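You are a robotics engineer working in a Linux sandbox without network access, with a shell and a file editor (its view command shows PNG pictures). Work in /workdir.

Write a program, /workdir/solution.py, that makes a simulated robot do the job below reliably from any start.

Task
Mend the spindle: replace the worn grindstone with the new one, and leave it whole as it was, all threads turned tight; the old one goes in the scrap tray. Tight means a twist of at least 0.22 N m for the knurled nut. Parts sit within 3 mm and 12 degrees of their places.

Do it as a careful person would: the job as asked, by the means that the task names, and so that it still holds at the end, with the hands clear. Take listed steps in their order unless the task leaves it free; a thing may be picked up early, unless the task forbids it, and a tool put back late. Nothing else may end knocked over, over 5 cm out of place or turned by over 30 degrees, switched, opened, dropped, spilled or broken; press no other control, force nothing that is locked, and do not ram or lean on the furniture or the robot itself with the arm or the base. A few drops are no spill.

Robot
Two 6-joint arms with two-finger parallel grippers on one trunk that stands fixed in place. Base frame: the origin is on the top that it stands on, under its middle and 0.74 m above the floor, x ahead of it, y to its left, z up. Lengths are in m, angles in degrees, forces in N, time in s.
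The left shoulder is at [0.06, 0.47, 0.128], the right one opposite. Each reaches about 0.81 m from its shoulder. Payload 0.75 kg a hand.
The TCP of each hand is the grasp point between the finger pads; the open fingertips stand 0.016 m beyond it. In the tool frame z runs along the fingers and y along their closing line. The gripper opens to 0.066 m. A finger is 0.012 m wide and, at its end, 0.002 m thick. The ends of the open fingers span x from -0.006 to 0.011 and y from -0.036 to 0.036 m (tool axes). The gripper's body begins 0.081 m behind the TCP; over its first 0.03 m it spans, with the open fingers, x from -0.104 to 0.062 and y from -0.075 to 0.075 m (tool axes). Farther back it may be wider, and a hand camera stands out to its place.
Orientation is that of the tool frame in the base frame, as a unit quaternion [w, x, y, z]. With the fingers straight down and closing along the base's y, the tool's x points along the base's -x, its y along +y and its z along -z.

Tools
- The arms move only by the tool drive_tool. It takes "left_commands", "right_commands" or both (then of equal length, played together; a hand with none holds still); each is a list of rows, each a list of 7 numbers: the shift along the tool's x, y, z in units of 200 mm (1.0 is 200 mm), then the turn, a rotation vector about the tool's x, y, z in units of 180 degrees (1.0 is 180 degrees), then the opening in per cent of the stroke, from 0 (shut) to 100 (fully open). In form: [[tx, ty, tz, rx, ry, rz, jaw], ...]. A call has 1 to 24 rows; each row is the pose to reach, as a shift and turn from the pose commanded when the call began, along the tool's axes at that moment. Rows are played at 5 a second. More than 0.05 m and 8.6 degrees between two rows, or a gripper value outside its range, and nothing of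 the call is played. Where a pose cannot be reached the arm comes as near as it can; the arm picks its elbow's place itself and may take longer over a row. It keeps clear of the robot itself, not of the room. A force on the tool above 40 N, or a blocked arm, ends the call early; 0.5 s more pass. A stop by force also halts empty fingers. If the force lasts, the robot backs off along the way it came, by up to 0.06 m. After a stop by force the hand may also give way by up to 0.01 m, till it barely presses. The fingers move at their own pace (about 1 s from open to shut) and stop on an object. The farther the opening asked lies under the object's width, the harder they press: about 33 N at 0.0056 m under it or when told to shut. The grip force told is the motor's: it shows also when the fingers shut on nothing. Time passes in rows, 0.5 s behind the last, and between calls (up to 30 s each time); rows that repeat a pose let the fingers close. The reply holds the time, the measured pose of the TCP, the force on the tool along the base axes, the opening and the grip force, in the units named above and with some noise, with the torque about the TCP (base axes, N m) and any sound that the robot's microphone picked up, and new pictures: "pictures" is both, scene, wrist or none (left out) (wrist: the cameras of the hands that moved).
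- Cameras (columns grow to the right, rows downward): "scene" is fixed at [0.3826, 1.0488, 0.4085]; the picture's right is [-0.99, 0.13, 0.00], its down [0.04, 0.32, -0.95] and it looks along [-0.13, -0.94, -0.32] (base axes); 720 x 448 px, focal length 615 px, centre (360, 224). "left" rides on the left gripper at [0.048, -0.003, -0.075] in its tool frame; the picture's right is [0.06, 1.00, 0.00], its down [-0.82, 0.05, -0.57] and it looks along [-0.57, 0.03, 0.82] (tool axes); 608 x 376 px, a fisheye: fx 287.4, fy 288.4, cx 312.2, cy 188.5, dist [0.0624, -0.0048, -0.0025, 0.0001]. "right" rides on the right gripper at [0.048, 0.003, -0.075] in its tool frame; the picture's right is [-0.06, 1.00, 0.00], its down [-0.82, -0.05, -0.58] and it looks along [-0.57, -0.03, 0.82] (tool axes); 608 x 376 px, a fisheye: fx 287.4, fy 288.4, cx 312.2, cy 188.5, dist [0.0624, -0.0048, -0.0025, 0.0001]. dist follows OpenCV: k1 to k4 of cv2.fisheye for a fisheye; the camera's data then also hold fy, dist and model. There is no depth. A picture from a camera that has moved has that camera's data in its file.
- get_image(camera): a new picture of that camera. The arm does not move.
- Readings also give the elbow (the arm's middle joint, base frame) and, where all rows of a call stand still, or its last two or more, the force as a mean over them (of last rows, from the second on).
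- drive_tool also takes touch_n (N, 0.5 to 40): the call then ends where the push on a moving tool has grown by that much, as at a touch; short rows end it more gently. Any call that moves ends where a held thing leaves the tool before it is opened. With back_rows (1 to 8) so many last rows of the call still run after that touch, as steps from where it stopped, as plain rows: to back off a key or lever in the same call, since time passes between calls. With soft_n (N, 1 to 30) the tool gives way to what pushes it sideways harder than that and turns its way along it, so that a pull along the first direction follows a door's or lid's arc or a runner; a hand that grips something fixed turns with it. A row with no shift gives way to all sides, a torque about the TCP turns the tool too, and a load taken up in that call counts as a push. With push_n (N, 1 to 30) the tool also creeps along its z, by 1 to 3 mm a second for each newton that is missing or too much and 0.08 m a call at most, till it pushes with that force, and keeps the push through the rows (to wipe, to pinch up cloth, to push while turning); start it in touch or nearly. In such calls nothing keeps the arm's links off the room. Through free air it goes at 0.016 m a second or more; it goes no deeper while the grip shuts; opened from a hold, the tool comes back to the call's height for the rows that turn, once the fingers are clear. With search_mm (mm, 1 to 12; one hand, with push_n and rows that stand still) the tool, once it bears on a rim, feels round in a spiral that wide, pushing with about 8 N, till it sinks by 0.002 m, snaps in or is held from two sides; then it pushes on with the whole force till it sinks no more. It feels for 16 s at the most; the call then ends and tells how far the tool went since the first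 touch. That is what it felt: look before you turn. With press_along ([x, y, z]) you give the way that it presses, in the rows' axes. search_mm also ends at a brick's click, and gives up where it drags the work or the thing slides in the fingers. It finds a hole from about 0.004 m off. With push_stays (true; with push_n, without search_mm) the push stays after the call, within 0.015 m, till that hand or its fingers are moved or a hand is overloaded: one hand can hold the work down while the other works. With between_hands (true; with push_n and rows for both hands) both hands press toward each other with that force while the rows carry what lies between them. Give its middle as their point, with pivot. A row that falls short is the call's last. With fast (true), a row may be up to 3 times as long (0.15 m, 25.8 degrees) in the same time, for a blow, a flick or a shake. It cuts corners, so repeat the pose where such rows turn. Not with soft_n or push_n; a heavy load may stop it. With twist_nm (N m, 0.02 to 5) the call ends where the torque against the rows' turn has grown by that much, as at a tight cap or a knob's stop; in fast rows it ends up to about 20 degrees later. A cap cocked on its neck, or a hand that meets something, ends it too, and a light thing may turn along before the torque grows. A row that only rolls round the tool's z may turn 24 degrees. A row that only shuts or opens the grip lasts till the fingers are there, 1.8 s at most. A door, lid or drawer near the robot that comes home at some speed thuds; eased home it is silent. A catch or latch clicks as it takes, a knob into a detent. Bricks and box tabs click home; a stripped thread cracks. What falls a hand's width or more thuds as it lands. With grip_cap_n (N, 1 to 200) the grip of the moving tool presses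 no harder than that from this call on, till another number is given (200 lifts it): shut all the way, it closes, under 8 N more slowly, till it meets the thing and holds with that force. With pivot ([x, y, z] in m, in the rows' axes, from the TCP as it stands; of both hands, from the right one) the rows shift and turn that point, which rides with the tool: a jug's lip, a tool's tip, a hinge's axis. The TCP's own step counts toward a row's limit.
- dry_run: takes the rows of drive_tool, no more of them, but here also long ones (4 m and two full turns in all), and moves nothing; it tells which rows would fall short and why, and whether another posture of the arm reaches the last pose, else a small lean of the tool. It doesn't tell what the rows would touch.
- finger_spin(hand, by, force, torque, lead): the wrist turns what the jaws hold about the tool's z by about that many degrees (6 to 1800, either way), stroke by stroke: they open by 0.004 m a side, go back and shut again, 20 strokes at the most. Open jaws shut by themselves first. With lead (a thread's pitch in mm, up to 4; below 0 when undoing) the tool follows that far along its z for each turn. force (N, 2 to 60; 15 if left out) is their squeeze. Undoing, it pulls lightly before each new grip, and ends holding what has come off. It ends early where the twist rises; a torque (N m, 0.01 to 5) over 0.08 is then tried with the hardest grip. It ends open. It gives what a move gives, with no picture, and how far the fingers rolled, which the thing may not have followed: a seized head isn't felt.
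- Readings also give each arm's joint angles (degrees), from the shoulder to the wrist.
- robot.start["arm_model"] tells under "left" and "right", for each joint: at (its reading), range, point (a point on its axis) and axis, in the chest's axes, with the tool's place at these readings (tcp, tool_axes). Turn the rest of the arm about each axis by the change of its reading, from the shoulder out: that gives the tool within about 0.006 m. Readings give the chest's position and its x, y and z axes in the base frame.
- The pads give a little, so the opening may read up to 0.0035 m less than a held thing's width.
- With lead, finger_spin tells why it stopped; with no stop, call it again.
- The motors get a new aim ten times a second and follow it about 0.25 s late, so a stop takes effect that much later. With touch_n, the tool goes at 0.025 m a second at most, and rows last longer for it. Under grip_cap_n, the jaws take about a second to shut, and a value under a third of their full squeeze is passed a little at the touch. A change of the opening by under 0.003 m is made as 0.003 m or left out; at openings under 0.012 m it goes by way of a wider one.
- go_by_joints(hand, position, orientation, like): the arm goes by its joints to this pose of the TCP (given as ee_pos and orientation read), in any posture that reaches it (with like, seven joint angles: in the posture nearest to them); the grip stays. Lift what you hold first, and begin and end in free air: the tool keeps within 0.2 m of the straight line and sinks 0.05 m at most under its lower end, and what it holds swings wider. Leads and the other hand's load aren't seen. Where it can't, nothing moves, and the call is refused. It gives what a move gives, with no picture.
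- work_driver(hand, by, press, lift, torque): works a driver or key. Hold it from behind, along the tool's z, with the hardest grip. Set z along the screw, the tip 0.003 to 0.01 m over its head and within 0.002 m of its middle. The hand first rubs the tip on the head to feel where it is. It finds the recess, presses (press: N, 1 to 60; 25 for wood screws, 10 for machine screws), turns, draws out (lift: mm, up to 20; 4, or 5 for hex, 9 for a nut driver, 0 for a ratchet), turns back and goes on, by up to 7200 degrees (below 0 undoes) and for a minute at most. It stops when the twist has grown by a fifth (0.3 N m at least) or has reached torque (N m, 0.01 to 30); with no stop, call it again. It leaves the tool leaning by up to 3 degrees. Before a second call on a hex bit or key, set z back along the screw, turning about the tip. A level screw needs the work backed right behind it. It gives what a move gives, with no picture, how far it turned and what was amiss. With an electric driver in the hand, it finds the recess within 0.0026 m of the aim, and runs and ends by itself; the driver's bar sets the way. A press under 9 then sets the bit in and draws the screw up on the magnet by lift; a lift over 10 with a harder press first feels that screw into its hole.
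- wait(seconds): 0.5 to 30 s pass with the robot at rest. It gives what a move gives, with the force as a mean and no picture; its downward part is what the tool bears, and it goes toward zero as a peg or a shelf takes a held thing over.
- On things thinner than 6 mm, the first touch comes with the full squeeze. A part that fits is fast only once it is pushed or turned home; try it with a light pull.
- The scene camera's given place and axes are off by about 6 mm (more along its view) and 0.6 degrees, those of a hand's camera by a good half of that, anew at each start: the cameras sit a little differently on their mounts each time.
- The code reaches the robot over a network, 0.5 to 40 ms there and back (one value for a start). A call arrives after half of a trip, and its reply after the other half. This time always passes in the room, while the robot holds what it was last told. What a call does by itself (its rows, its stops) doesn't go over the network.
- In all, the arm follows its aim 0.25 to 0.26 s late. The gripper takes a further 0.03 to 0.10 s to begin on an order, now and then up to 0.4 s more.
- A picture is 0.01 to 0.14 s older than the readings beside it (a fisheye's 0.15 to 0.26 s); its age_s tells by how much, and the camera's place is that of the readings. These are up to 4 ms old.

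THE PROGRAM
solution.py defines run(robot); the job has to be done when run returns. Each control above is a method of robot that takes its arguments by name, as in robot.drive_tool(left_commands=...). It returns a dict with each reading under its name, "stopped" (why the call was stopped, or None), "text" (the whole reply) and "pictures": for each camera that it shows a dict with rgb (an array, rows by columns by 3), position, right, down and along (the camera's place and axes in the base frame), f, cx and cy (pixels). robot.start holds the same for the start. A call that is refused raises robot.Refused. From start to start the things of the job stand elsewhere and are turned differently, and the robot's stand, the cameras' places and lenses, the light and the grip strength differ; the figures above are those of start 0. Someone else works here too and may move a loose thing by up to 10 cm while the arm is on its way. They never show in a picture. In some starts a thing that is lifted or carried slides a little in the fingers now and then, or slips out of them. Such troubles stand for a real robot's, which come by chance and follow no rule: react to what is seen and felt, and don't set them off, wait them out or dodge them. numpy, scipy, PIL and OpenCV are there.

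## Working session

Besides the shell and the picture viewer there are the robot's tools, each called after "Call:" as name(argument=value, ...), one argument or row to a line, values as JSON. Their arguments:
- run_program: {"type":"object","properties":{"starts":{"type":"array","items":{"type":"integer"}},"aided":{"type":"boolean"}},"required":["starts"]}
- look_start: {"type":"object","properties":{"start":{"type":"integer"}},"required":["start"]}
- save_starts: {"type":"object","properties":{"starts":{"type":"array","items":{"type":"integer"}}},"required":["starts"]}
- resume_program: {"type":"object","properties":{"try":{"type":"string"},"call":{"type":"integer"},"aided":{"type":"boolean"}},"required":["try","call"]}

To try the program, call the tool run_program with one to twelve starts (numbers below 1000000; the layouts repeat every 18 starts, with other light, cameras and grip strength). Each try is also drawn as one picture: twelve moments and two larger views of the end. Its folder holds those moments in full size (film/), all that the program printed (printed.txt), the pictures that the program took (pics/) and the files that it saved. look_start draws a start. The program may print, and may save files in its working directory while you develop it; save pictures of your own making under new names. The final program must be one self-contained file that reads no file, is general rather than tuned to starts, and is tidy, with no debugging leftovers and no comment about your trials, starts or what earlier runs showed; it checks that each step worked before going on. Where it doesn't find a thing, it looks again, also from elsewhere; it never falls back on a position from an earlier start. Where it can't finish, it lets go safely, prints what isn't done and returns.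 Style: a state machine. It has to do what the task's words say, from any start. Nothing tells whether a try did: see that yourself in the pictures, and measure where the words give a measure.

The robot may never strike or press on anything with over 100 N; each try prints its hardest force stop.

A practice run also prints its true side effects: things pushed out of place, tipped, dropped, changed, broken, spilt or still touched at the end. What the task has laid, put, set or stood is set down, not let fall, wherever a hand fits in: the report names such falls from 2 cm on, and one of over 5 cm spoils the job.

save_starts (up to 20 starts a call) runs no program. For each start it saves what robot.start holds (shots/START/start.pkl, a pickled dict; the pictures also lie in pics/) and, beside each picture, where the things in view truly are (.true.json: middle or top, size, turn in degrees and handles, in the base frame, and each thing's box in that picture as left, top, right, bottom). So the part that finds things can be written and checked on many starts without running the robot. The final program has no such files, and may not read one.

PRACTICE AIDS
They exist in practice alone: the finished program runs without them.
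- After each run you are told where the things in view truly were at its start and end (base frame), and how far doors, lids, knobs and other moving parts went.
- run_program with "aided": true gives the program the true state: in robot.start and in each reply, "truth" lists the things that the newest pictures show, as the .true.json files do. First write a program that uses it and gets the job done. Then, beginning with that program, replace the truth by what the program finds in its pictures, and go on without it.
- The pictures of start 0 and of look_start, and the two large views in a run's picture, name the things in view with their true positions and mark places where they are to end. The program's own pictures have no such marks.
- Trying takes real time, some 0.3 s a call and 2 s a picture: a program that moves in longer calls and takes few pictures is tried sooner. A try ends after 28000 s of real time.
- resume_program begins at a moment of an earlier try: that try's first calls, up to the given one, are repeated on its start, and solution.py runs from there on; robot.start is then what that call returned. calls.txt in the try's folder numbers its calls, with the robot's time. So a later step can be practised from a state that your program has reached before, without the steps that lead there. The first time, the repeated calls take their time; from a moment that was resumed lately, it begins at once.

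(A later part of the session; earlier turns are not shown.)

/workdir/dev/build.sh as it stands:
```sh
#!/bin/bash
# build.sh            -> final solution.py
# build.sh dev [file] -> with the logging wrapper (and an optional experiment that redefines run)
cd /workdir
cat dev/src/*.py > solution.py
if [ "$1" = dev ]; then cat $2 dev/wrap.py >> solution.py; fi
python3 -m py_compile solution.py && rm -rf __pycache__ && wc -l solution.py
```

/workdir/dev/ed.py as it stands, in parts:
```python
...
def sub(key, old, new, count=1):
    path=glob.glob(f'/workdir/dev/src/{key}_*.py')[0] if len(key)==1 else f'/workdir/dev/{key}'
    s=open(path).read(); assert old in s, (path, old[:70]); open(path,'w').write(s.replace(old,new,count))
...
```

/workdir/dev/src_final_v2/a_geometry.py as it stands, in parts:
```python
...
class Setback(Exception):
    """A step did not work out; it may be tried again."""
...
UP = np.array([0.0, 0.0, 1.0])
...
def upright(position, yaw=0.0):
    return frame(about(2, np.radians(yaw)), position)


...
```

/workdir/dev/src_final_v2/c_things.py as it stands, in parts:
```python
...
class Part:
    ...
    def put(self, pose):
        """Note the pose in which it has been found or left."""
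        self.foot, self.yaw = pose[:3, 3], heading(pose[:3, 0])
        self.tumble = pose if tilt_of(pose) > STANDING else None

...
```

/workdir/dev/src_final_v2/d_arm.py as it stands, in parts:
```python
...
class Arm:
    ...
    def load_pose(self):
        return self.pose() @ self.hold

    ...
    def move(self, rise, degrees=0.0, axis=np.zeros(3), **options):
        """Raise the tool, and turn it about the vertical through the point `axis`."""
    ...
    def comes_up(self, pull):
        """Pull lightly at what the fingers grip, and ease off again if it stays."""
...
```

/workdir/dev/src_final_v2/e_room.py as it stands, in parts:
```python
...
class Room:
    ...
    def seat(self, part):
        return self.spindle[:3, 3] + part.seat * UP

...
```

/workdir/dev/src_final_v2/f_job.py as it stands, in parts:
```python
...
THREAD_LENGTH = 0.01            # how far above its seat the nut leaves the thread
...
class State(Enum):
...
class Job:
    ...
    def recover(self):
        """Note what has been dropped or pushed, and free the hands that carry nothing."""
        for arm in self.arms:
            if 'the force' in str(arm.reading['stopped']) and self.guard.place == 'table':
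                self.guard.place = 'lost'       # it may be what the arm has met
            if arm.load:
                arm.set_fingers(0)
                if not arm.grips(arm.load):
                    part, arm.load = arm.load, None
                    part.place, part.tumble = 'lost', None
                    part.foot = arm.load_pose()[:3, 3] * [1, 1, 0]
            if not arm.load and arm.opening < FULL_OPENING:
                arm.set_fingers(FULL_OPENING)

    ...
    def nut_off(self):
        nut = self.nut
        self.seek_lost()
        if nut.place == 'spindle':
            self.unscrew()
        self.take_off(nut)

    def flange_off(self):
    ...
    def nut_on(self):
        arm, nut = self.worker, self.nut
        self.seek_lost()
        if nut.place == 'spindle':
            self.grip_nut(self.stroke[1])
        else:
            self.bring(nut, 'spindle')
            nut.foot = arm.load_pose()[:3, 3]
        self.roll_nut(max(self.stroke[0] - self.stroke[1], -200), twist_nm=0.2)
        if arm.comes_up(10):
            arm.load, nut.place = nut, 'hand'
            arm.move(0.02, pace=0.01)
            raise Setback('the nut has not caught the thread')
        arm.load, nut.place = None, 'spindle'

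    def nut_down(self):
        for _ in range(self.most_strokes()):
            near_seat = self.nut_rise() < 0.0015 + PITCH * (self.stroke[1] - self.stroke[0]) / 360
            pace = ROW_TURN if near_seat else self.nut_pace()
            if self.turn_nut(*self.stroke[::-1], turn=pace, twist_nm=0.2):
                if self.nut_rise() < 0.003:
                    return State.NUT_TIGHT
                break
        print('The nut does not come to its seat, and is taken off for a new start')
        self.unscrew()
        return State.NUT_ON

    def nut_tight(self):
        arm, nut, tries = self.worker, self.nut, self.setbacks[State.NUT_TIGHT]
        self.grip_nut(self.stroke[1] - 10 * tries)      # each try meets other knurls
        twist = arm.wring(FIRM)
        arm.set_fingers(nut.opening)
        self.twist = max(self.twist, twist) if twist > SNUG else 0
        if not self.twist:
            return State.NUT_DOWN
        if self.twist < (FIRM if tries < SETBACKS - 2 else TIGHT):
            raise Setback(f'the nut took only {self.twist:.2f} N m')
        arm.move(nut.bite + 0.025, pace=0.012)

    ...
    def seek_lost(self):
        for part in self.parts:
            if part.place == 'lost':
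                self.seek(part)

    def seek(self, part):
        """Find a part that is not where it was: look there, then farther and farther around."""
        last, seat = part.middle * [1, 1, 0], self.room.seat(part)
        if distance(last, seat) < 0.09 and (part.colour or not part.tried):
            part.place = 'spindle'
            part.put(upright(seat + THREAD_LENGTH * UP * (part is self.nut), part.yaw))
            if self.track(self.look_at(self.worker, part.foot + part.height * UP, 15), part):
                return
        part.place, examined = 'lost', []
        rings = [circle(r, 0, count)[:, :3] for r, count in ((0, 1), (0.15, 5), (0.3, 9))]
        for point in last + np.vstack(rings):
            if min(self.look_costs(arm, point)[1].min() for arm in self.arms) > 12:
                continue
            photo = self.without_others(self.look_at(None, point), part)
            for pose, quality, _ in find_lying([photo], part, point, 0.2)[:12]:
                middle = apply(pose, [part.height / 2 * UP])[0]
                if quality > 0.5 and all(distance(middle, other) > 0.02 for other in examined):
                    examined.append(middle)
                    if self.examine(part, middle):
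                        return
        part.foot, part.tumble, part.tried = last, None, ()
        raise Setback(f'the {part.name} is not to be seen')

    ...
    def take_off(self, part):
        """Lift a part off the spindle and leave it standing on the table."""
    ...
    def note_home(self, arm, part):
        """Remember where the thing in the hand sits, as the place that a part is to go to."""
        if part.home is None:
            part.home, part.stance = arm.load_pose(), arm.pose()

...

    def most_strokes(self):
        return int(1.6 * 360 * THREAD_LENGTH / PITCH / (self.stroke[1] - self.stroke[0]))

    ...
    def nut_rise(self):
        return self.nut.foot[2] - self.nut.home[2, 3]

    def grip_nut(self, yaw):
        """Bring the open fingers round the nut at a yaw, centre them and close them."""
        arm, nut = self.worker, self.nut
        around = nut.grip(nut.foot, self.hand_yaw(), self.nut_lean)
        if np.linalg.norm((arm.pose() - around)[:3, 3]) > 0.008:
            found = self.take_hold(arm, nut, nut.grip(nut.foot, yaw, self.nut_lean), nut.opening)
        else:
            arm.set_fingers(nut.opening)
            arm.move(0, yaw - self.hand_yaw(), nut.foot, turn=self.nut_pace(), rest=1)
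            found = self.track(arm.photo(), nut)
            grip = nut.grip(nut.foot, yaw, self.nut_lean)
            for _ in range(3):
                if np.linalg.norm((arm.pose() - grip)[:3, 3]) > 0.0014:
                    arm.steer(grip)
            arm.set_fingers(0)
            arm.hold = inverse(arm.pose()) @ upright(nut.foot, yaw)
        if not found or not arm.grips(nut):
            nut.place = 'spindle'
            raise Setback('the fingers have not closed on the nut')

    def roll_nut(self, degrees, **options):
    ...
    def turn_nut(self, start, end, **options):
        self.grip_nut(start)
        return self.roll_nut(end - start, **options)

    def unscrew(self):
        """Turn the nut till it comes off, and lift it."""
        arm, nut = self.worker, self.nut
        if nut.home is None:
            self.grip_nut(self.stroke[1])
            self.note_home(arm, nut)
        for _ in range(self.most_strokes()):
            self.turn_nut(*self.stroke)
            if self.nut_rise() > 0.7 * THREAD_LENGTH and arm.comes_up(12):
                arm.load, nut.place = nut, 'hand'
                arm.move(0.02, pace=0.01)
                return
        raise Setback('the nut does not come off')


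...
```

View /workdir/view/m.png

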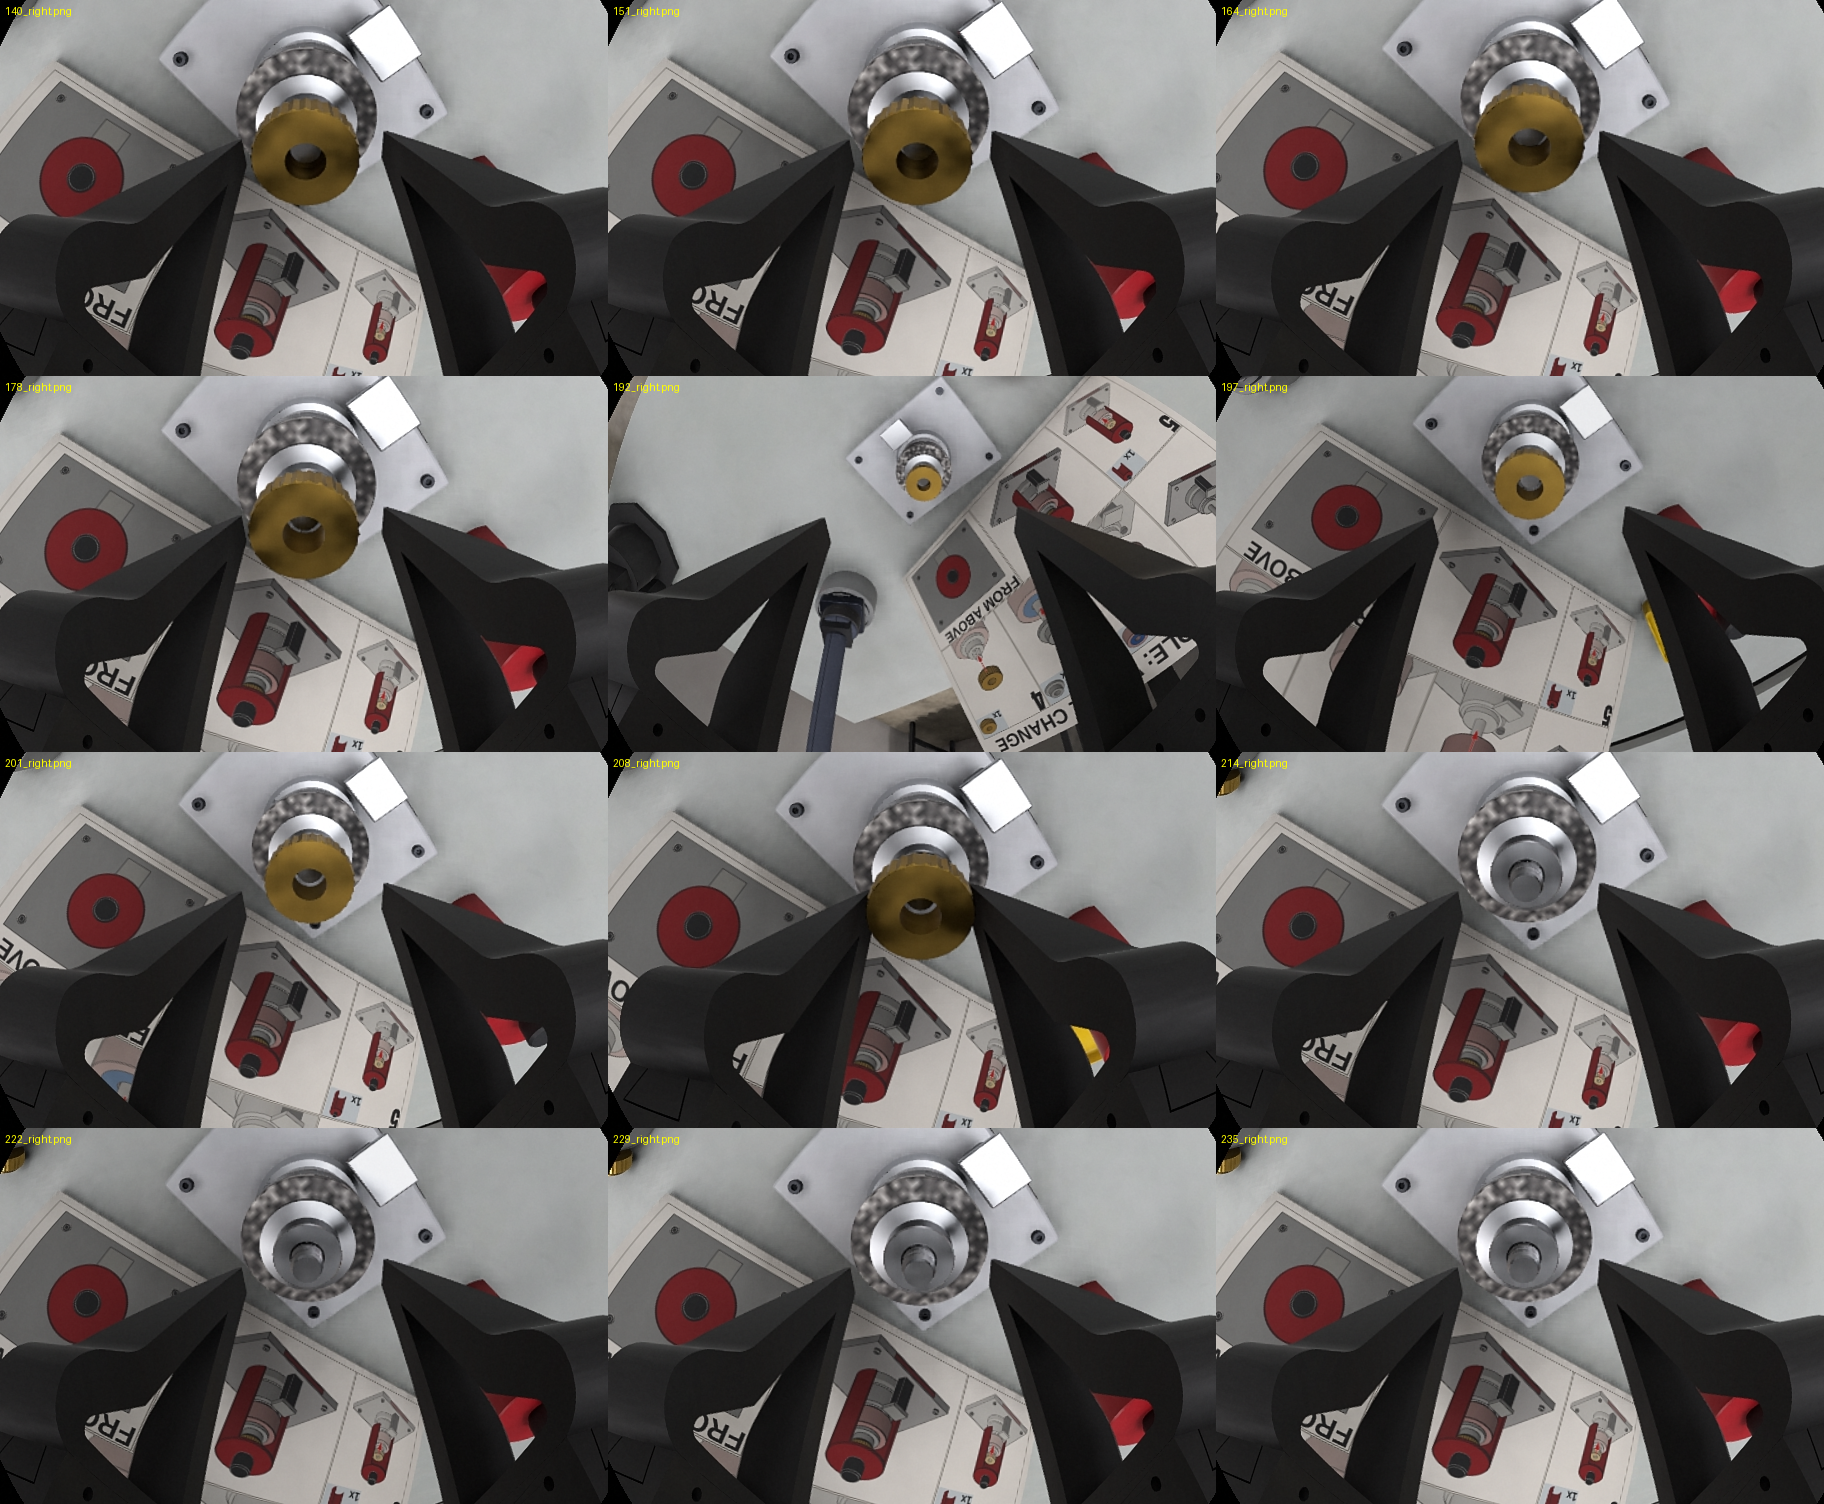

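```bash
cd /workdir && cat dev/ed.py && cat dev/wrap.py && sed -n 1,80p dev/lib.py && cat dev/resume.sh
```

```text
import glob
def sub(key, old, new, count=1):
    path=glob.glob(f'/workdir/dev/src/{key}_*.py')[0] if len(key)==1 else f'/workdir/dev/{key}'
    s=open(path).read(); assert old in s, (path, old[:70]); open(path,'w').write(s.replace(old,new,count))
def between(key, a, b, new):
    path=glob.glob(f'/workdir/dev/src/{key}_*.py')[0]
    s=open(path).read(); i=s.index(a); j=s.index(b,i); open(path,'w').write(s[:i]+new+s[j:])


# ---- dev wrapper
import pickle as _pk, sys as _sys, traceback as _tb, builtins as _bi, time as _time
np.set_printoptions(precision=4, suppress=True, linewidth=170)
RESUME = None
_out = open('out.txt', 'w'); _LOG = []; _DEPTH = [0]; _NP = [0]
def print(*a):
    line = ' '.join(str(x) for x in a)
    _out.write(f'{SPY.n:4d} {SPY.t:6.1f} ' + ' ' * _DEPTH[0] + line + '\n'); _out.flush()
    if line.startswith(('Trouble', 'Not done')): _bi.print(SPY.n, line)
class _Spy:
    def __init__(s, robot):
        s._r = robot; s.start = robot.start; s.Refused = robot.Refused; s.n = 0; s.t = 0; s.truth = {}; s.seen = {}; s.pic = 0
        s.note(robot.start)
    def note(s, r):
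        s.t = r.get('t', s.t)
        if r.get('pictures'): s.pic = s.n
        for t in r.get('truth', []):
            if 'centre' in t: s.truth[t['name']] = t; s.seen[t['name']] = s.pic
    def __getattr__(s, name):
        def call(**kw):
            t0 = _time.time(); r = getattr(s._r, name)(**kw); s.n += 1; s.note(r); r['real'] = _time.time() - t0
            f = _sys._getframe(1); st = []
            while f is not None:
                if f.f_code.co_name != 'traced': st.append(f.f_code.co_name)
                f = f.f_back
            _LOG.append((s.n, name, st[:8], kw, dict(r)))
            if r.get('stopped') or r.get('heard'): print('** stopped:', r.get('stopped'), 'heard:', r.get('heard'))
            return r
        return call
_NAMES = {'worn stone': 'worn grindstone', 'new stone': 'new grindstone', 'flange': 'clamp flange', 'nut': 'knurled nut', 'guard': 'wheel guard'}
def _mm(v): return '(' + ','.join(f'{1000 * x:.1f}' for x in v) + ')'
def _err(part, foot):
    t = SPY.truth.get(_NAMES[part.name])
    if not t: return ''
    c = np.array(t['centre']); c[2] = t['foot_top_z'][0]
    return f" err{_mm(foot - c)} tilt {t.get('tilt')} yaw {t.get('yaw')}" + ('' if SPY.seen[_NAMES[part.name]] == SPY.pic else ' stale')
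def _mid(part):
    t = SPY.truth.get(_NAMES[part.name])
    return f" true {_mm(t['centre'])} tilt {t.get('tilt')}" if t else ''
def _desc(p): return f"{_mm(p[:3, 3])} y{heading(-p[:3, 0]):.0f}/l{np.degrees(np.arcsin(p[2, 0])):.0f}"
def _short(a):
    if isinstance(a, Part): return a.name
    if isinstance(a, Arm): return a.side
    if isinstance(a, np.ndarray) and a.shape == (4, 4): return _desc(a) if a[2, 2] < 0 else f'{_mm(a[:3, 3])}@{heading(a[:3, 0]):.0f}'
    if isinstance(a, np.ndarray) and a.shape == (3,): return _mm(a)
    if isinstance(a, (float, np.floating)): return f'{a:.4g}'
    if isinstance(a, list): return '[..]'
    if isinstance(a, tuple): return '(' + ', '.join(_short(x) for x in a) + ')'
    if isinstance(a, (str, int, bool, np.bool_, np.integer, State)) or a is None: return str(a)
    return '.'
def _trace(owner, name, after=None, enter=True):
    if (name not in globals()) if owner is None else not hasattr(owner, name): return
    fn = globals()[name] if owner is None else getattr(owner, name)
    def traced(*a, **k):
        shown = ' '.join(_short(x) for x in a if not isinstance(x, Job))
        if enter: print(name, shown)
        if _DEPTH[0] == 0 and owner is Job: _snap(a[0], name)
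        _DEPTH[0] += 1
        try: r = fn(*a, **k)
        finally: _DEPTH[0] -= 1
        if after or not enter or r is not None: print(('= ' if enter else name + ' ' + shown + ' = ') + _short(r), after(r, *a, **k) if after else '')
        return r
    if owner is None: globals()[name] = traced
    else: setattr(owner, name, traced)
class _Pk(_pk.Pickler):
    def persistent_id(s, o):
        if o is SPY: return 'robot'
        if isinstance(o, Photo): return 'none'
        if isinstance(o, dict) and 'rgb' in o: return 'none'
        if isinstance(o, type) and o.__name__ in globals() and globals()[o.__name__] is o: return 'g:' + o.__name__
class _Un(_pk.Unpickler):
    def persistent_load(s, i): return SPY if i == 'robot' else None if i == 'none' else globals()[i[2:]]
    def find_class(s, m, n): return SPY.Refused if n.endswith('Refused') else super().find_class(m, n)
def _snap(job, name):
    with open(f'snap_{SPY.n}_{name}.pkl', 'wb') as f: _Pk(f).dump(job)
def _install():
    for s in State:
        _trace(Job, s.name.lower())
    for n in 'recover leave look_at seek examine face_guard take bring fit_on slide_on lay_in_tray park set_down check_tray unscrew'.split(): _trace(Job, n)
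    _trace(Job, 'take_hold', lambda r, j, arm, part, *a: f"w {arm.read('width')} hold {_mm(arm.hold[:3, 3])}")
    _trace(Job, 'spot', lambda r, j, ph, part, *a, **k: _mm(part.foot) + _err(part, part.foot), False)
    _trace(Job, 'track', lambda r, j, ph, part, *a, **k: _mm(part.foot) + (_err(part, part.foot) if part.tumble is None else f' tilt {tilt_of(part.pose):.0f} to {heading(part.pose[:3, 2]):.0f} mid {_mm(part.middle)}' + _mid(part)), False)
    _trace(Job, 'check_hold', lambda r, j, arm, part, *a, **k: 'hold ' + _mm(arm.hold[:3, 3]) + f" w {arm.read('width')} tip {np.degrees(np.arccos(min(1, (arm.pose() @ arm.hold)[2, 2]))):.1f}" + _err(part, (arm.pose() @ arm.hold)[:3, 3]), False)
    _trace(Job, 'let_go', None, False); _trace(Part, 'put', lambda r, part, pose: f'tilt {tilt_of(pose):.0f} to {heading(pose[:3, 2]):.0f} mid {_mm(part.middle)}' + _mid(part), False)
    _trace(Job, 'rake'); _trace(Job, 'choose_rake', None, False); _trace(Job, 'choose_grip', None, False); _trace(Job, 'choose_spot', None, False)
    _trace(Job, 'find_shaftx', lambda r, j, *a: 'off ' + _mm(r - j.room.spindle[:3, 3] - SHAFT_TOP * UP))
    _trace(Arm, 'press', lambda r, arm, pose, *a: 'miss ' + _mm((arm.pose() - pose)[:3, 3]) + f' F {[c[4]["left_wrist_force" if arm.side == "left" else "right_wrist_force"][2] for c in _LOG[-8:] if "t" in c[4]]}', False)
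    _trace(Arm, 'wring', None, False); _trace(Arm, 'drag', lambda r, arm, *a: f"F {arm.read('wrist_force')} w {arm.read('width')} true {_mid(arm.load)}", False); _trace(Arm, 'comes_up', lambda r, arm, *a: f'F {[c[4][arm.side + "_wrist_force"][2] for c in _LOG[-5:] if "t" in c[4]]}', False)
    _trace(None, 'find_tray', lambda r, *a: 'true ' + _mm(SPY.truth['scrap tray']['centre']) if 'scrap tray' in SPY.truth else '', False); _trace(Arm, 'feel_for_hole', lambda r, arm: _desc(arm.pose()), False)
    _trace(Job, 'choose_stroke', lambda r, j: f'{j.worker.side} gauged {[a.side for a in j.gauged]} stroke {j.stroke} lean {j.nut_lean} ' + f' spindle {_short(j.room.spindle)}' + _err(j.guard, j.guard.foot) + f' tray {_short(j.room.tray)} leaflet {_short(j.room.leaflet and j.room.leaflet.pose)} spots {len(j.room.spots)} offs {np.round(np.degrees(j.arms[0].offsets), 2)} offs_r {np.round(np.degrees(j.arms[1].offsets), 2)}', False)
    _trace(Job, 'turn_nut', lambda r, j, *a, **k: f'foot {_mm(j.nut.foot)} F {j.worker.read("wrist_force")} w {j.worker.read("width")}' + _err(j.nut, j.nut.foot), False)
    _trace(Arm, 'settle', lambda r, arm, pose: 'miss ' + _mm((arm.pose() - pose)[:3, 3]) + f' {angle_between(arm.pose(), pose):.1f}deg', False)
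    _trace(Arm, 'lower', lambda r, arm, pose, *a, **k: 'miss ' + _mm((arm.pose() - pose)[:3, 3]) + f' F {arm.read("wrist_force")}', False)
    _trace(Room, 'travel', lambda r, room, arm, pose, *a, **k: 'miss ' + _mm((arm.pose() - pose)[:3, 3]), False)
    _trace(Calibration, 'learn', None, False); _trace(None, 'stray_red', lambda r, pic, known, guard: _mm(guard.foot) + _err(guard, guard.foot), False)
    _trace(None, 'fit_part', None, False)
    _trace(None, 'find_lying', lambda r, photos, part, *a: ' '.join(f'[t{tilt_of(p):.0f} {_mm(p[:3, 3])} q{q:.2f} w{w:.0f}]' for p, q, w in r[:3]), False)
_run = run
def run(robot):
    global SPY
    SPY = _Spy(robot); _pk.dump(dict(robot.start), open('start.pkl', 'wb')); _install(); t0 = _time.time()
    try:
        if RESUME:
            job = _Un(open(RESUME, 'rb')).load(); _, n, name = RESUME.split('/')[-1][:-4].split('_', 2); SPY.n = int(n)
            job.room.stand = Room(job.arms, job.parts).stand; job.robot = SPY
            if not hasattr(job, 'known_red'): job.known_red = red_patches(_pk.load(open(RESUME.rsplit('/', 1)[0] + '/start.pkl', 'rb'))['pictures']['scene'])
            job.setbacks = dict.fromkeys(State, 0); job.state = State[name.upper()]; job.run()
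        else: _run(SPY)
    except BaseException:
        print(_tb.format_exc()); _bi.print(_tb.format_exc()[-600:])
    finally:
        _pk.dump(_LOG, open('log.pkl', 'wb'))
        _bi.print('calls', SPY.n, 't', SPY.t, 'real', round(_time.time() - t0), 'from', _time.strftime('%H:%M:%S', _time.gmtime(t0)), 'cpu', round(_time.process_time()))
"""dev helper: load the modules in dev/src into one namespace"""
import glob,sys,pickle,json,os
sys.path.insert(0,'/workdir/dev')
for _f in sorted(glob.glob('/workdir/dev/src/*.py')): exec(compile(open(_f).read(),_f,'exec'))
np.set_printoptions(precision=4, suppress=True, linewidth=170)
def show(im,name='/workdir/view/m.png'): cv2.imwrite(name,np.clip(im,0,255).astype(np.uint8)[:,:,::-1])
def tile(ims,cols):
    h=max(i.shape[0] for i in ims); w=max(i.shape[1] for i in ims)
    M=np.zeros((h*((len(ims)+cols-1)//cols),w*cols,3),np.uint8)
    for k,i in enumerate(ims): M[(k//cols)*h:(k//cols)*h+i.shape[0],(k%cols)*w:(k%cols)*w+i.shape[1]]=np.clip(i,0,255)
    return M
def read_pose(r,side):
    q=r[side+'_orientation']; return frame(Rotation.from_quat([q[1],q[2],q[3],q[0]]).as_matrix(),np.array(r[side+'_ee_pos']))
def survey_runs():
    return dict(sorted({int(r.split('start')[1]):r for r in glob.glob('/workdir/runs/009_start*')+glob.glob('/workdir/runs/010_start*')}.items()))
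def logpics(run):
    out={}; last=None
    for tag,p,R,r in pickle.load(open(run+'/log.pkl','rb')):
        if 't' in r: last=r
        for c,d in r.get('pictures',{}).items(): out[tag if c!='scene' else tag+'_scene']=(d,last,r)
    return out
def overlay(photo,outline,pose,match=None,s=3,pad=12):
    im=cv2.resize(np.clip(photo.rgb,0,255).astype(np.uint8),None,fx=s,fy=s,interpolation=cv2.INTER_CUBIC)
    uv=photo.pixels(apply(pose,outline[:,:3]))
    for k,u in enumerate(uv): cv2.circle(im,(int(round((u[0]+.5)*s-.5)),int(round((u[1]+.5)*s-.5))),1,(0,255,0) if match is None or match[k]>.3 else (255,0,255),-1)
    a=np.clip(uv.min(0)-pad,0,[600,370]).astype(int)*s; b=np.clip(uv.max(0)+pad,8,[608,376]).astype(int)*s
    return im[a[1]:b[1],a[0]:b[0]]
class Refused(Exception): pass
class Fake:
    Refused=Refused
    def __init__(s,start): s.start=start
def load(run):
    run=glob.glob(f'/workdir/runs/{run}*')[0]; return {n:(name,st,kw,r) for n,name,st,kw,r in pickle.load(open(run+'/log.pkl','rb'))}
def pic(L,n): return next(iter(L[n][3]['pictures'].values()))
def steps(L,a,b,side='left'):
    for n in range(a,b+1):
        name,st,kw,r=L[n]
        if name!='drive_tool': print(n,name); continue
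        rows=np.array(kw.get(side+'_commands',[[0]*7]))
        print(n,st[2] if len(st)>2 else '',len(rows),'cmd',np.round(rows[-1,:3]*200,1),'pos',np.round(np.array(r[side+'_ee_pos'])*1e3,1),'F',r[side+'_wrist_force'],'T',r[side+'_ft_torque'],'w',r[side+'_width'],r['stopped'] or '')
_NAMES = {'worn stone': 'worn grindstone', 'new stone': 'new grindstone', 'flange': 'clamp flange', 'nut': 'knurled nut', 'guard': 'wheel guard'}
class Run:
    """a logged run: job from a snapshot, photos by call number"""
    def __init__(s,run,snap='guard_off'):
        s.dir=glob.glob(f'/workdir/runs/{run}*')[0]; s.L=load(run); s.job=s.snap(snap); s.name=run
        s.lines=[l for l in open(s.dir+'/out.txt') if l[:4].strip().isdigit()]
    def snap(s,name):
        class U(pickle.Unpickler):
            def persistent_load(u,i): return None if i in('robot','none') else globals()[i[2:]]
            def find_class(u,m,n): return Refused if n.endswith('Refused') else super().find_class(m,n)
        fs=sorted(glob.glob(f'{s.dir}/snap_*{name}.pkl'),key=lambda f:int(f.split('snap_')[1].split('_')[0]))
        job=U(open(fs[0],'rb')).load(); st=pickle.load(open(s.dir+'/start.pkl','rb'))
        for a in job.arms: a.tint=camera_tint(st['pictures'][a.side])
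        job.room.stand=Room(job.arms,job.parts).stand
        return job
    def arm(s,n):
        side=s.L[n][2]['camera']; arm=s.job.arms[side=='right']; k=n
        while side+'_width' not in s.L[k][3]: k-=1
        arm.reading=s.L[k][3]; return arm
    def P(s,n): return s.arm(n).photo_of(pic(s.L,n))
    def truth(s,n,name):
        for k in (n+1,n):
            for t in s.L.get(k,[0,0,0,{}])[3].get('truth',[]):
                if t['name']==_NAMES.get(name,name) and 'centre' in t: return t
    def calls(s,word):
        return [(int(l.split()[0]),l) for l in s.lines if l.split()[2:3]==[word]]
def vec(text,k=0):
    import re
    return np.array(eval(re.findall(r'\(-?[\d.]+,-?[\d.]+,-?[\d.]+\)',text)[k]))/1e3
def shots(): return pickle.load(open('/workdir/dev/tumbled.pkl','rb'))
def shot_photo(s):
    ph=Photo(s['picture'],s['pose'],s['tint']); ph.free=s['free'].astype(np.float32); return ph
def crop(ph,c,half,size=200,im=None):
    uv=ph.pixels(np.array(c)); h=half/np.linalg.norm(c-ph.pose[:3,3])*287; k=size/2/h
    M=np.float32([[k,0,size/2-k*uv[0]],[0,k,size/2-k*uv[1]]])
    return np.ascontiguousarray(np.clip(cv2.warpAffine(ph.rgb if im is None else im,M,(size,size),flags=cv2.INTER_CUBIC),0,255).astype(np.uint8)),M
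#!/bin/bash
# resume.sh <snapshot file> [experiment]
cd /workdir; dev/build.sh dev $2; sed -i "s#^RESUME = None#RESUME = '$(realpath $1)'#" solution.py
```

```bash
cd /workdir && cat dev/src/e_room.py && sed -n 1,175p dev/src/c_things.py
```

```text
# --------------------------------------------------------------------------------------- room

LINK_RADIUS = 0.035
STOREY = 0.01                       # the step in which heights of ways are tried
BERTH = 0.028                       # the gap that is kept on the way
CLEAR_HEIGHT = SHAFT_TOP + 0.021    # of a carried part's foot over the spindle


@dataclass
class Block:
    """An obstacle: an upright box with rounded corners, or a wedge with its ridge along x."""
    pose: np.ndarray
    radius: float
    top: float
    half: tuple = (0, 0)
    ridge: float = None         # where the wedge is highest, along y

    def gap(self, x, y, z):
        (cos, sin, _), (x0, y0, z0) = self.pose[:3, 0].tolist(), self.pose[:3, 3].tolist()
        x, y, z = x - x0, y - y0, z - z0
        wide, deep = x, y
        if any(self.half):
            x, y = cos * x + sin * y, cos * y - sin * x
            wide, deep = np.maximum(abs(x) - self.half[0], 0), np.maximum(abs(y) - self.half[1], 0)
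        gap = np.maximum(np.sqrt(wide * wide + deep * deep) - self.radius, z - self.top)
        for side in (-1, 1) if self.ridge else ():
            run, rise = self.half[1] - side * self.ridge, self.top
            beyond = (side * rise * (y - self.ridge) + run * (z - rise)) / np.hypot(run, rise)
            gap = np.maximum(gap, beyond - self.radius)
        return gap

    def hull(self, margin):
        rings = [circle(self.radius + margin, z, 12, corner)[:, :3]
                 for corner in CORNERS * self.half for z in (0, min(self.top, 0.2))]
        return apply(self.pose, np.vstack(rings))


def part_blocks(part):
    if not part.tumbled:
        return [Block(part.pose, radius, top) for radius, _, top in part.tiers]
    level = upright(part.middle * [1, 1, 0], heading(part.tumble[:3, 2]))
    points = apply(inverse(level) @ part.tumble, part.hull())
    return [Block(level, 0, points[:, 2].max(), abs(points[:, :2]).max(axis=0))]


def hand_spheres(opening):
    """Middles (in the tool frame) and radii of spheres that cover the hand, the wrist last."""
    fingers = [(PAD_MIDDLE, side * (opening / 2 + out), z, radius) for side in (-1, 1)
               for out, z, radius in ((0.002, 0.01, 0.006), (0.007, -0.008, 0.01),
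                                      (0.012, -0.03, 0.017), (0.018, -0.06, 0.026))]
    body = [(x, y, -0.101, 0.022) for x in (-0.085, -0.02, 0.045) for y in (-0.056, 0, 0.056)]
    back = [(x, y, -0.15, 0.04) for x in (-0.065, 0.035) for y in (-0.035, 0.035)]
    hand = np.array(fingers + body + back + [(0.06, 0, -0.085, 0.028), (0, 0, -WRIST_TO_TCP, 0.05)])
    return hand[:, :3], hand[:, 3]


def arm_spheres(arm, q, opening):
    """Middles and radii of spheres that cover the hand and the arm."""
    middles, radii = hand_spheres(opening)
    middles = apply(pose_of(arm.shoulder, q), middles)
    wrist, elbow = middles[..., -1:, :], elbow_of(arm.shoulder, q)[..., None, :]
    links = (elbow + np.c_[[0, 0.25, 0.5, 0.75]] * (wrist - elbow),
             elbow + np.c_[[0.2, 0.4]] * (arm.shoulder - elbow))
    return np.concatenate([middles, *links], axis=-2), np.r_[radii, [LINK_RADIUS] * 6]


def releases(part, hold):
    """Poses over the origin in which a part that is held askew can be let go, and their costs.

    It is to fall on its foot from there, or else to rest on its rim or head for another grip."""
    leans = wrapped(lean_of(inverse(hold)) + np.arange(0, 360, 2.5))
    leans = leans[abs(leans) < 84]
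    poses = hand_pose(np.zeros(3), 0, leans) @ hold
    poses = part.grounded(upright(-poses[:, :3, 3] - part.height / 2 * poses[:, :3, 2]) @ poses)
    middles, radii = hand_spheres(part.opening)
    spare = (apply(poses @ inverse(hold), middles)[..., 2] - radii)[:, radii > 0.02].min(axis=1)
    tilt = tilt_of(poses)
    costs = np.where(tilt < part.topple, 3 * (tilt / part.topple) ** 2, np.inf)
    for rest, cost in ((90, 6), (180, 25)) if part.flat else ():
        costs = np.minimum(costs, cost + ((tilt - rest) / 4) ** 2)
    return poses, np.where(spare > 0.004, costs + (leans / 45) ** 2, np.inf)


class Room:
    """What is known to stand on the table, and how the arms keep clear of it.

    Till the leaflet's place is known, all below the height `ground` counts as taken."""

    def __init__(self, arms, parts):
        self.arms, self.parts = arms, parts
        self.spindle = self.tray = self.leaflet = None
        self.spots = np.zeros((0, 3))       # on bare table
        self.ground = min(LEAFLET_TOP - 0.01, *(arm.height() - 0.025 for arm in arms))
        self.stand = [Block(np.eye(4), 0.05, 1.0)]      # the trunk and the arms' bases
        for arm in arms:
            base = upright(arm.shoulder * [1, 1, 0])
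            self.stand += [Block(base, 0.1, 0.02), Block(base, 0.075, 0.18)]

    def stack(self):
        return [part for part in self.parts if part.place == 'spindle']

    def seat(self, part):
        return self.spindle[:3, 3] + part.seat * UP

    def place_leaflet(self, pose):
        ridge, self.ground = LEAFLET_TOP / LEAFLET_SLOPE - LEAFLET_HALF[1], 0
        if pose is not None:
            self.leaflet = Block(pose, 0, LEAFLET_TOP, LEAFLET_HALF, ridge)

    def blocks(self, ignoring=()):
        blocks = list(self.stand)
        if self.spindle is not None:
            blocks += [Block(self.spindle, 0, PLATE_TOP - 0.003, PLATE_HALF),
                       Block(self.spindle, COLUMN_RADIUS, COLUMN_TOP),
                       Block(self.spindle, 0.008, SHAFT_TOP),
                       Block(self.spindle @ upright([*REST_MIDDLE, 0]), 0, REST_TOP, REST_HALF)]
        if self.tray is not None and 'tray' not in ignoring:
            blocks.append(Block(self.tray, 0, TRAY_RIM, TRAY_HALF))
        if self.leaflet is not None:
            blocks.append(self.leaflet)
        for part in self.parts:
            if part.place not in ('hand', 'lost') and part not in ignoring:
                blocks += part_blocks(part)
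        return blocks

    def gaps(self, points, ignoring=()):
        x, y, z = np.moveaxis(points, -1, 0).astype(np.float32, order='C')
        return np.min([block.gap(x, y, z) for block in self.blocks(ignoring)], axis=0)

    def arm_gaps(self, arm, q, opening, ignoring=()):
        middles, radii = arm_spheres(arm, q + arm.offsets, opening)
        lost = [max(part.height, part.width) for part in self.parts if part.place == 'lost']
        ground = np.where(radii == LINK_RADIUS, 0, max([self.ground] + lost))
        over_ground = middles[..., 2] + 0.005 - ground
        return np.minimum(self.gaps(middles, ignoring), over_ground) - radii, radii

    def cost(self, arm, poses, opening=FULL_OPENING, ignoring=()):
        """How awkward tool poses are; infinite where the arm cannot take them."""
        q = arm.joints_for(poses)
        leeway, cost = arm.leeway(q), np.full(poses.shape[:-2], np.inf)
        within = leeway > 1.4
        gaps, radii = self.arm_gaps(arm, q[within], opening, ignoring)
        cramped = (np.maximum(1 - gaps / np.minimum(2 * radii, 0.04), 0) ** 2).sum(axis=-1)
        cost[within] = np.where(gaps.min(axis=-1) > 0, cramped, np.inf)
        return cost + np.maximum(1 - leeway / 6, 0) ** 2 + 0.3 * (q[..., 5] / np.pi) ** 2

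    def beneath(self, part, foot):
        """A part, and the things that the fingers have to come near to hold it at a place."""
        things = [part]
        if distance(foot, self.spindle[:3, 3]) < 0.02:
            things += self.stack()
        if distance(foot, self.tray[:3, 3]) < TRAY_HALF[1]:
            things.append('tray')
        return things

    def handling_cost(self, arm, part, poses, foot):
        """The cost of holding a part that stands at `foot`, and of lifting it from there."""
        ignoring, lean = self.beneath(part, foot), lean_of(poses)
        return ((lean / np.where(lean < 0, 12, 22)) ** 2
                + self.cost(arm, poses, part.opening, ignoring)
                + self.cost(arm, raised(poses, CLEAR_HEIGHT - foot[2]), part.width, ignoring))

    def rise(self, part, grips):
        """How far grips have to rise till a part is clear, also where it swings down in them."""
        if not part.tumbled:
            return CLEAR_HEIGHT - part.foot[2] if part.place == 'spindle' else 0.03
        level = CLEAR_HEIGHT if distance(part.middle, self.spindle[:3, 3]) < 0.04 else 0.04
        return np.maximum(level + max(part.height, 2 * part.radius) - grips[..., 2, 3], 0.03)

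    def righting_cost(self, arm, part, grips, opening):
        """The cost of grips on a part that has tumbled, and of standing it up afterward."""
        ignoring = self.beneath(part, part.middle)
        later = [releases(part, inverse(grip) @ part.pose)[1].min() for grip in grips[:, 0]]
        sloping, lean = np.degrees(np.arcsin(grips[..., 2, 1])), lean_of(grips)
        lifted = self.cost(arm, raised(grips, self.rise(part, grips)), part.width, ignoring)
        return (np.c_[later] + (sloping / 10) ** 2 + np.where(lean < 43, (lean / 45) ** 2, np.inf)
                + self.cost(arm, grips, opening, ignoring) + 4 * (opening < FULL_OPENING)
                + self.cost(arm, part.approach(grips), FULL_OPENING, ignoring)
                + np.minimum(lifted, 30))

    def clearance(self, arm, q):
        """The least gap that the arm and its load keep, for each set of joint angles."""
        gap = self.arm_gaps(arm, q, arm.read('width'))[0].min(axis=-1)
        if arm.load:
            points = apply(pose_of(arm.shoulder, q + arm.offsets) @ arm.hold, arm.load.hull())
            gap = np.minimum(gap, np.minimum(self.gaps(points), points[..., 2]).min(axis=-1))
        return gap

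    def kept_low(self, arm, across, first, last):
        """A way across, sunk as far as there is room, from `first` to `last` storeys below it."""
        drops = STOREY * np.arange(max(first, last) + 1)
        q = arm.joints_for(raised(pose_of(arm.shoulder, across + arm.offsets), -drops[:, None]))
        free = (self.clearance(arm, q[1:]) > BERTH) & (arm.leeway(q[1:]) > 1)
        depth = np.r_[first, np.cumprod(free, axis=0).sum(axis=0)[1:-1], last]
        levels = np.r_[first, np.minimum(depth[:-1], depth[1:]), last]
        return np.vstack([q[np.linspace(a, b, abs(b - a) + 1, dtype=int), k]
                          for k, (a, b) in enumerate(zip(levels, levels[1:]))])

    def travel(self, arm, pose):
        """Take an arm up as far as needed, across, and down to a pose.  A load is kept low.

        Where the arm cannot rise enough at the ends, the shoulder arches the way across."""
        columns, routes, enough = [], [], 0.018 if arm.load else BERTH
        for end in (arm.pose(), pose):
            q = arm.joints_for(raised(end, np.arange(0, 0.4, STOREY)))
            leeway = arm.leeway(q)
            columns.append((end[2, 3], q[np.cumsum(leeway < min(0.8, leeway[0] - 0.1)) == 0]))
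        for arch, level in product((0, 0.2, 0.45), np.arange(0, 0.42, STOREY)):
            up, down = (q[:1 + max(0, round((level - z) / STOREY))] for z, q in columns)
            across = np.linspace(up[-1], down[-1], 40)
            across[:, 1] -= arch * np.sin(np.linspace(0, np.pi, 40))
            gap = self.clearance(arm, across).min()
            routes.append((min(gap, enough) - 0.02 * (level + arch), gap, up, across, down))
            if gap > enough:
                break
        _, gap, up, across, down = max(routes, key=lambda route: route[0])
        if gap < 0.004:
            raise Setback(f'the {arm.side} arm finds no free way')
        if arm.load:
            arm.follow(self.kept_low(arm, across, len(up) - 1, len(down) - 1), pace=0.022, rest=2)
            return
        if len(up) > 1:
            arm.follow(up[1:], pace=0.02)
        arm.follow(np.r_[across[1:], down[::-1]], rest=2)


# ------------------------------------------------------------------- the things and their looks

FINGERTIP = 0.016               # beyond the TCP
PAD_MIDDLE = 0.0025             # along the tool's x
FINGER_HALF = 0.005
FULL_OPENING = 0.066
YAWS, LEANS = np.arange(-180, 180, 10), np.arange(-20, 41, 5)   # of the hand
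STANDING = 10                   # up to this tilt a part counts as upright
CORNERS = np.array([[-1, -1], [1, -1], [1, 1], [-1, 1]])
PLATE_HALF, PLATE_TOP = np.array([0.0788, 0.0636]), 0.012
SCREW_PLACE = np.array([0.0664, 0.0513])
REST_MIDDLE, REST_HALF, REST_TOP = np.array([0, -0.0465]), np.array([0.0132, 0.0115]), 0.063
COLUMN_RADIUS, COLUMN_TOP = 0.027, 0.061    # the stone lies on it
SHAFT_RADIUS, SHAFT_TOP = 0.006, 0.1115
GUARD_GAP = 59                  # half the angle of its open side
TRAY_HALF, TRAY_RIM, TRAY_FLOOR = np.array([0.065, 0.055]), 0.022, 0.004
LEAFLET_HALF, LEAFLET_TOP, LEAFLET_SLOPE = np.array([0.21, 0.0965]), 0.265, 2.0


@dataclass(eq=False)
class Part:
    """A round part of the spindle.  Its own frame has the origin in the middle of its foot."""
    name: str
    tiers: tuple                # radius, bottom and top of its cylinders, from the foot up
    rings: tuple                # radius and height of the circles that show from above,
    steps: tuple                # of those that show only on the near side,
    under: tuple                # and of those that show from other sides
    colour: tuple               # colour of its top, and the radius and height at which it shows
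    surfaces: tuple             # what tells its tiers from the table however it lies
    bite: float                 # how far the fingertips go below its top
    opening: float              # of the fingers, before they shut on it
    seat: float                 # height of its foot on the spindle
    tilts: tuple                # at which it may come to rest after a fall
    topple: float = 50.0        # from a smaller tilt it falls back on its foot
    faintest: float = 0.22      # the least score of its rings in a photo
    place: str = 'spindle'      # or 'table', 'hand', 'tray', 'lost'
    foot: np.ndarray = field(default_factory=lambda: np.zeros(3))
    yaw: float = 0.0            # the guard is open toward its -y
    tumble: np.ndarray = None   # its whole pose, where it does not stand upright
    home: np.ndarray = None     # the pose in which it, or the worn stone, sat on the spindle
    stance: np.ndarray = None   # and the pose of the hand that held it there
    relays: int = 0             # how often it was set down for a new grip
    tried: tuple = ()           # the grips with which taking it has failed

    @property
    def radius(self):
        return max(self.tiers)[0]

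    @property
    def height(self):
        return self.tiers[-1][2]

    @property
    def width(self):
        return 2 * self.tiers[-1][0]

    @property
    def tight_opening(self):
        """The least opening with which the fingers go round it however it lies."""
        return min((2 * self.radius if self.flat else self.width) + 0.012, FULL_OPENING)

    @property
    def flat(self):
        return self.height < self.radius

    @property
    def tumbled(self):
        return self.tumble is not None

    @property
    def pose(self):
        return self.tumble if self.tumbled else upright(self.foot, self.yaw)

    @property
    def middle(self):
        return apply(self.pose, [self.height / 2 * UP])[0]

    @property
    def relay_cost(self):
        """What it costs to set it down for a new grip, against the awkwardness of poses."""
        return 8.0 * (1 + 2 * self.relays)

    def put(self, pose):
        """Note the pose in which it has been found or left."""
        self.foot, self.yaw = pose[:3, 3], heading(pose[:3, 0])
        self.tumble = pose if tilt_of(pose) > STANDING else None

    def outline(self, circles=()):
        circles += self.rings + self.steps
        return np.vstack([circle(radius, z, 16 + int(1500 * radius)) for radius, z in circles])

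    def edges(self, eye):
        """All of its outline that shows from a point of its own frame."""
        edges = [self.outline(self.under)]
        for radius, bottom, top in self.tiers:
            cosine = radius / distance(eye, [0, 0])
            for side in (-1, 1) if cosine < 0.7 else ():
                angle = np.radians(heading(eye)) + side * np.arccos(cosine)
                x, y = radius * np.cos(angle), radius * np.sin(angle)
                edges.append(segment([x, y, bottom], [x, y, top], int((top - bottom) / 0.003) + 1))
        return unhidden(np.vstack(edges), eye, self.tiers)

    def hull(self):
        """Points on the rims of its cylinders."""
        return np.vstack([circle(r, z, 16)[:, :3] for r, *ends in self.tiers for z in ends])

    def grounded(self, poses):
        """Poses raised or lowered till it touches the table."""
        return raised(poses, -apply(poses, self.hull())[..., 2].min(axis=-1))

    def rests(self, point, tilt, step):
        """Poses in which it rests at a tilt over a point, for headings `step` degrees apart."""
        poses = tipped(np.zeros(3), np.arange(0, 360, step if tilt % 180 else 360), tilt)
        return upright(point) @ self.grounded(poses @ upright(-self.height / 2 * UP))

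    def grip(self, foot, yaw, lean, bite=None):
        """The tool pose in which the middle of the pads meets it, where it stands upright."""
        tilt = np.radians(lean)
        depth = ((bite or self.bite) - FINGER_HALF * abs(np.sin(tilt))) / 2
        beyond = depth / np.maximum(np.cos(tilt), 0.5)
        pad = np.multiply.outer(FINGERTIP - beyond, UP) + [PAD_MIDDLE, 0, 0]
        return hand_pose(foot + np.multiply.outer(self.height - depth, UP), yaw, lean, pad)

    def over(self, grip):
        """The tool pose from which the fingers come straight down to a grip."""
        return raised(grip, 0.025 if self.tumbled else self.bite + 0.006)

    def approach(self, grip):
        """The tool pose from which it is first seen on the way to a grip."""
        if self.tumbled:
            return self.over(grip) @ upright(-0.04 * UP)
        return raised(self.over(grip), 0.04)

    def tumbled_grips(self):
        """Tool poses for taking it by its higher end, indexed [lean, yaw]."""
        leans = np.c_[span(90 if self.flat else 80, 5)]
        if tilt_of(self.pose) < 105:
            return self.pose @ self.grip(np.zeros(3), YAWS, leans)
        over = tipped(self.height * UP, 0, 180)
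        return self.pose @ over @ self.grip(np.zeros(3), YAWS, leans, self.height - 0.003)


def spindle_parts():
    """The stack from the bottom up, and the new stone."""
    circles = (0.029, 0.0201, 0.0067)
    stone = dict(tiers=((0.029, 0, 0.025),), rings=tuple((r, 0.025) for r in circles), steps=(),
                 under=tuple((r, 0) for r in circles), bite=0.018, opening=FULL_OPENING,
                 seat=COLUMN_TOP, tilts=(0, 20, 45, 65, 90))
    return (Part('worn stone', colour=None, surfaces=('speckled',), faintest=0.12, **stone),
            Part('flange', tiers=((0.02, 0, 0.0047), (0.0135, 0.0047, 0.014)),
                 rings=((0.02, 0.0045), (0.0135, 0.0133), (0.0066, 0.014)),
                 steps=((0.0135, 0.0057),), under=((0.02, 0), (0.0066, 0)), colour=None,
                 surfaces=(), bite=0.007, opening=0.036, seat=0.086,
                 tilts=(0, 25, 50, 130, 155, 180), topple=60),
            Part('nut', tiers=((0.012, 0, 0.0035), (0.0167, 0.0035, 0.014)),
                 rings=((0.0167, 0.014), (0.0063, 0.014)), steps=(),
                 under=((0.0167, 0.0035), (0.012, 0.0035), (0.012, 0), (0.0063, 0)),
                 colour=('yellow', 0.012, 0.014), surfaces=('yellow', 'yellow'), bite=0.01,
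                 opening=0.048, seat=0.1, tilts=(0, 25, 50, 90, 130, 155, 180)),
            Part('guard', tiers=((0.038, 0, 0.112), (0.013, 0.112, 0.135)),
                 rings=((0.0385, 0.1112), (0.013, 0.1336)), steps=((0.013, 0.1172),),
                 under=((0.038, 0),), colour=('red', 0.028, 0.115), surfaces=('red', 'black'),
                 bite=0.0145, opening=0.048, seat=PLATE_TOP, tilts=(0, 25, 50, 68, 80, 90),
                 topple=8),
            Part('new stone', colour=('blue', 0.015, 0.025), surfaces=('pink',), place='lost',
                 **stone))


def finger_corners(width, side):
    """Corners of a finger's end in the tool frame, from its back round the tip to its pad."""
    y = width / 2 + 0.0003
    return np.array([[0.013, y + 0.008, -0.005], [0.0081, y + 0.0016, FINGERTIP],
                     [0.0081, y, FINGERTIP], [-0.002, y, FINGERTIP],
```

```bash
cd /workdir && python3 - <<'E'
import sys; sys.path.insert(0,'dev')
from ed import *
sub('f',"""                    part.foot = arm.load_pose()[:3, 3] * [1, 1, 0]
""","""                    part.foot = arm.load_pose()[:3, 3]
""")
sub('f',"""        nut = self.nut
        self.seek_lost()
        if nut.place == 'spindle':
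            self.unscrew()
        self.take_off(nut)
""","""        if self.nut_is_on():
            self.unscrew()
        self.take_off(self.nut)
""")
sub('f',"""        arm, nut = self.worker, self.nut
        self.seek_lost()
        if nut.place == 'spindle':
            self.grip_nut(self.stroke[1])
""","""        arm, nut = self.worker, self.nut
        if self.nut_is_on():
            self.grip_nut(self.stroke[1])
""")
sub('f',"""    def nut_down(self):
""","""    def nut_down(self):
        if not self.nut_is_on():
            return State.NUT_ON
""")
sub('f',"""    def nut_tight(self):
""","""    def nut_tight(self):
        if not self.nut_is_on():
            return State.NUT_ON
""")
sub('f',"""            part.place = 'spindle'
            part.put(upright(seat + THREAD_LENGTH * UP * (part is self.nut), part.yaw))
""","""            rise = np.clip(part.foot[2] - seat[2], 0, THREAD_LENGTH) if part is self.nut else 0
            part.place = 'spindle'
            part.put(upright(seat + rise * UP, part.yaw))
""")
sub('f',"""    def most_strokes(self):
""","""    def nut_is_on(self):
        self.seek_lost()
        return self.nut.place == 'spindle'

    def most_strokes(self):
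""")
sub('f',"""            nut.place = 'spindle'
            raise Setback('the fingers have not closed on the nut')
""","""            nut.place = 'lost'
            raise Setback('the fingers have not closed on the nut')
""")
sub('f',"""        if nut.home is None:
            self.grip_nut(self.stroke[1])
            self.note_home(arm, nut)
        for _ in range(self.most_strokes()):
            self.turn_nut(*self.stroke)
            if self.nut_rise() > 0.7 * THREAD_LENGTH and arm.comes_up(12):
                arm.load, nut.place = nut, 'hand'
                arm.move(0.02, pace=0.01)
                return
        raise""","""        self.grip_nut(self.stroke[1])
        self.note_home(arm, nut)
        for _ in range(self.most_strokes()):
            if self.nut_rise() > 0.7 * THREAD_LENGTH and arm.comes_up(12):
                arm.load, nut.place = nut, 'hand'
                arm.move(0.02, pace=0.01)
                return
            self.turn_nut(*self.stroke)
        raise""")
E
dev/build.sh dev
```

```text
2272 solution.py
```

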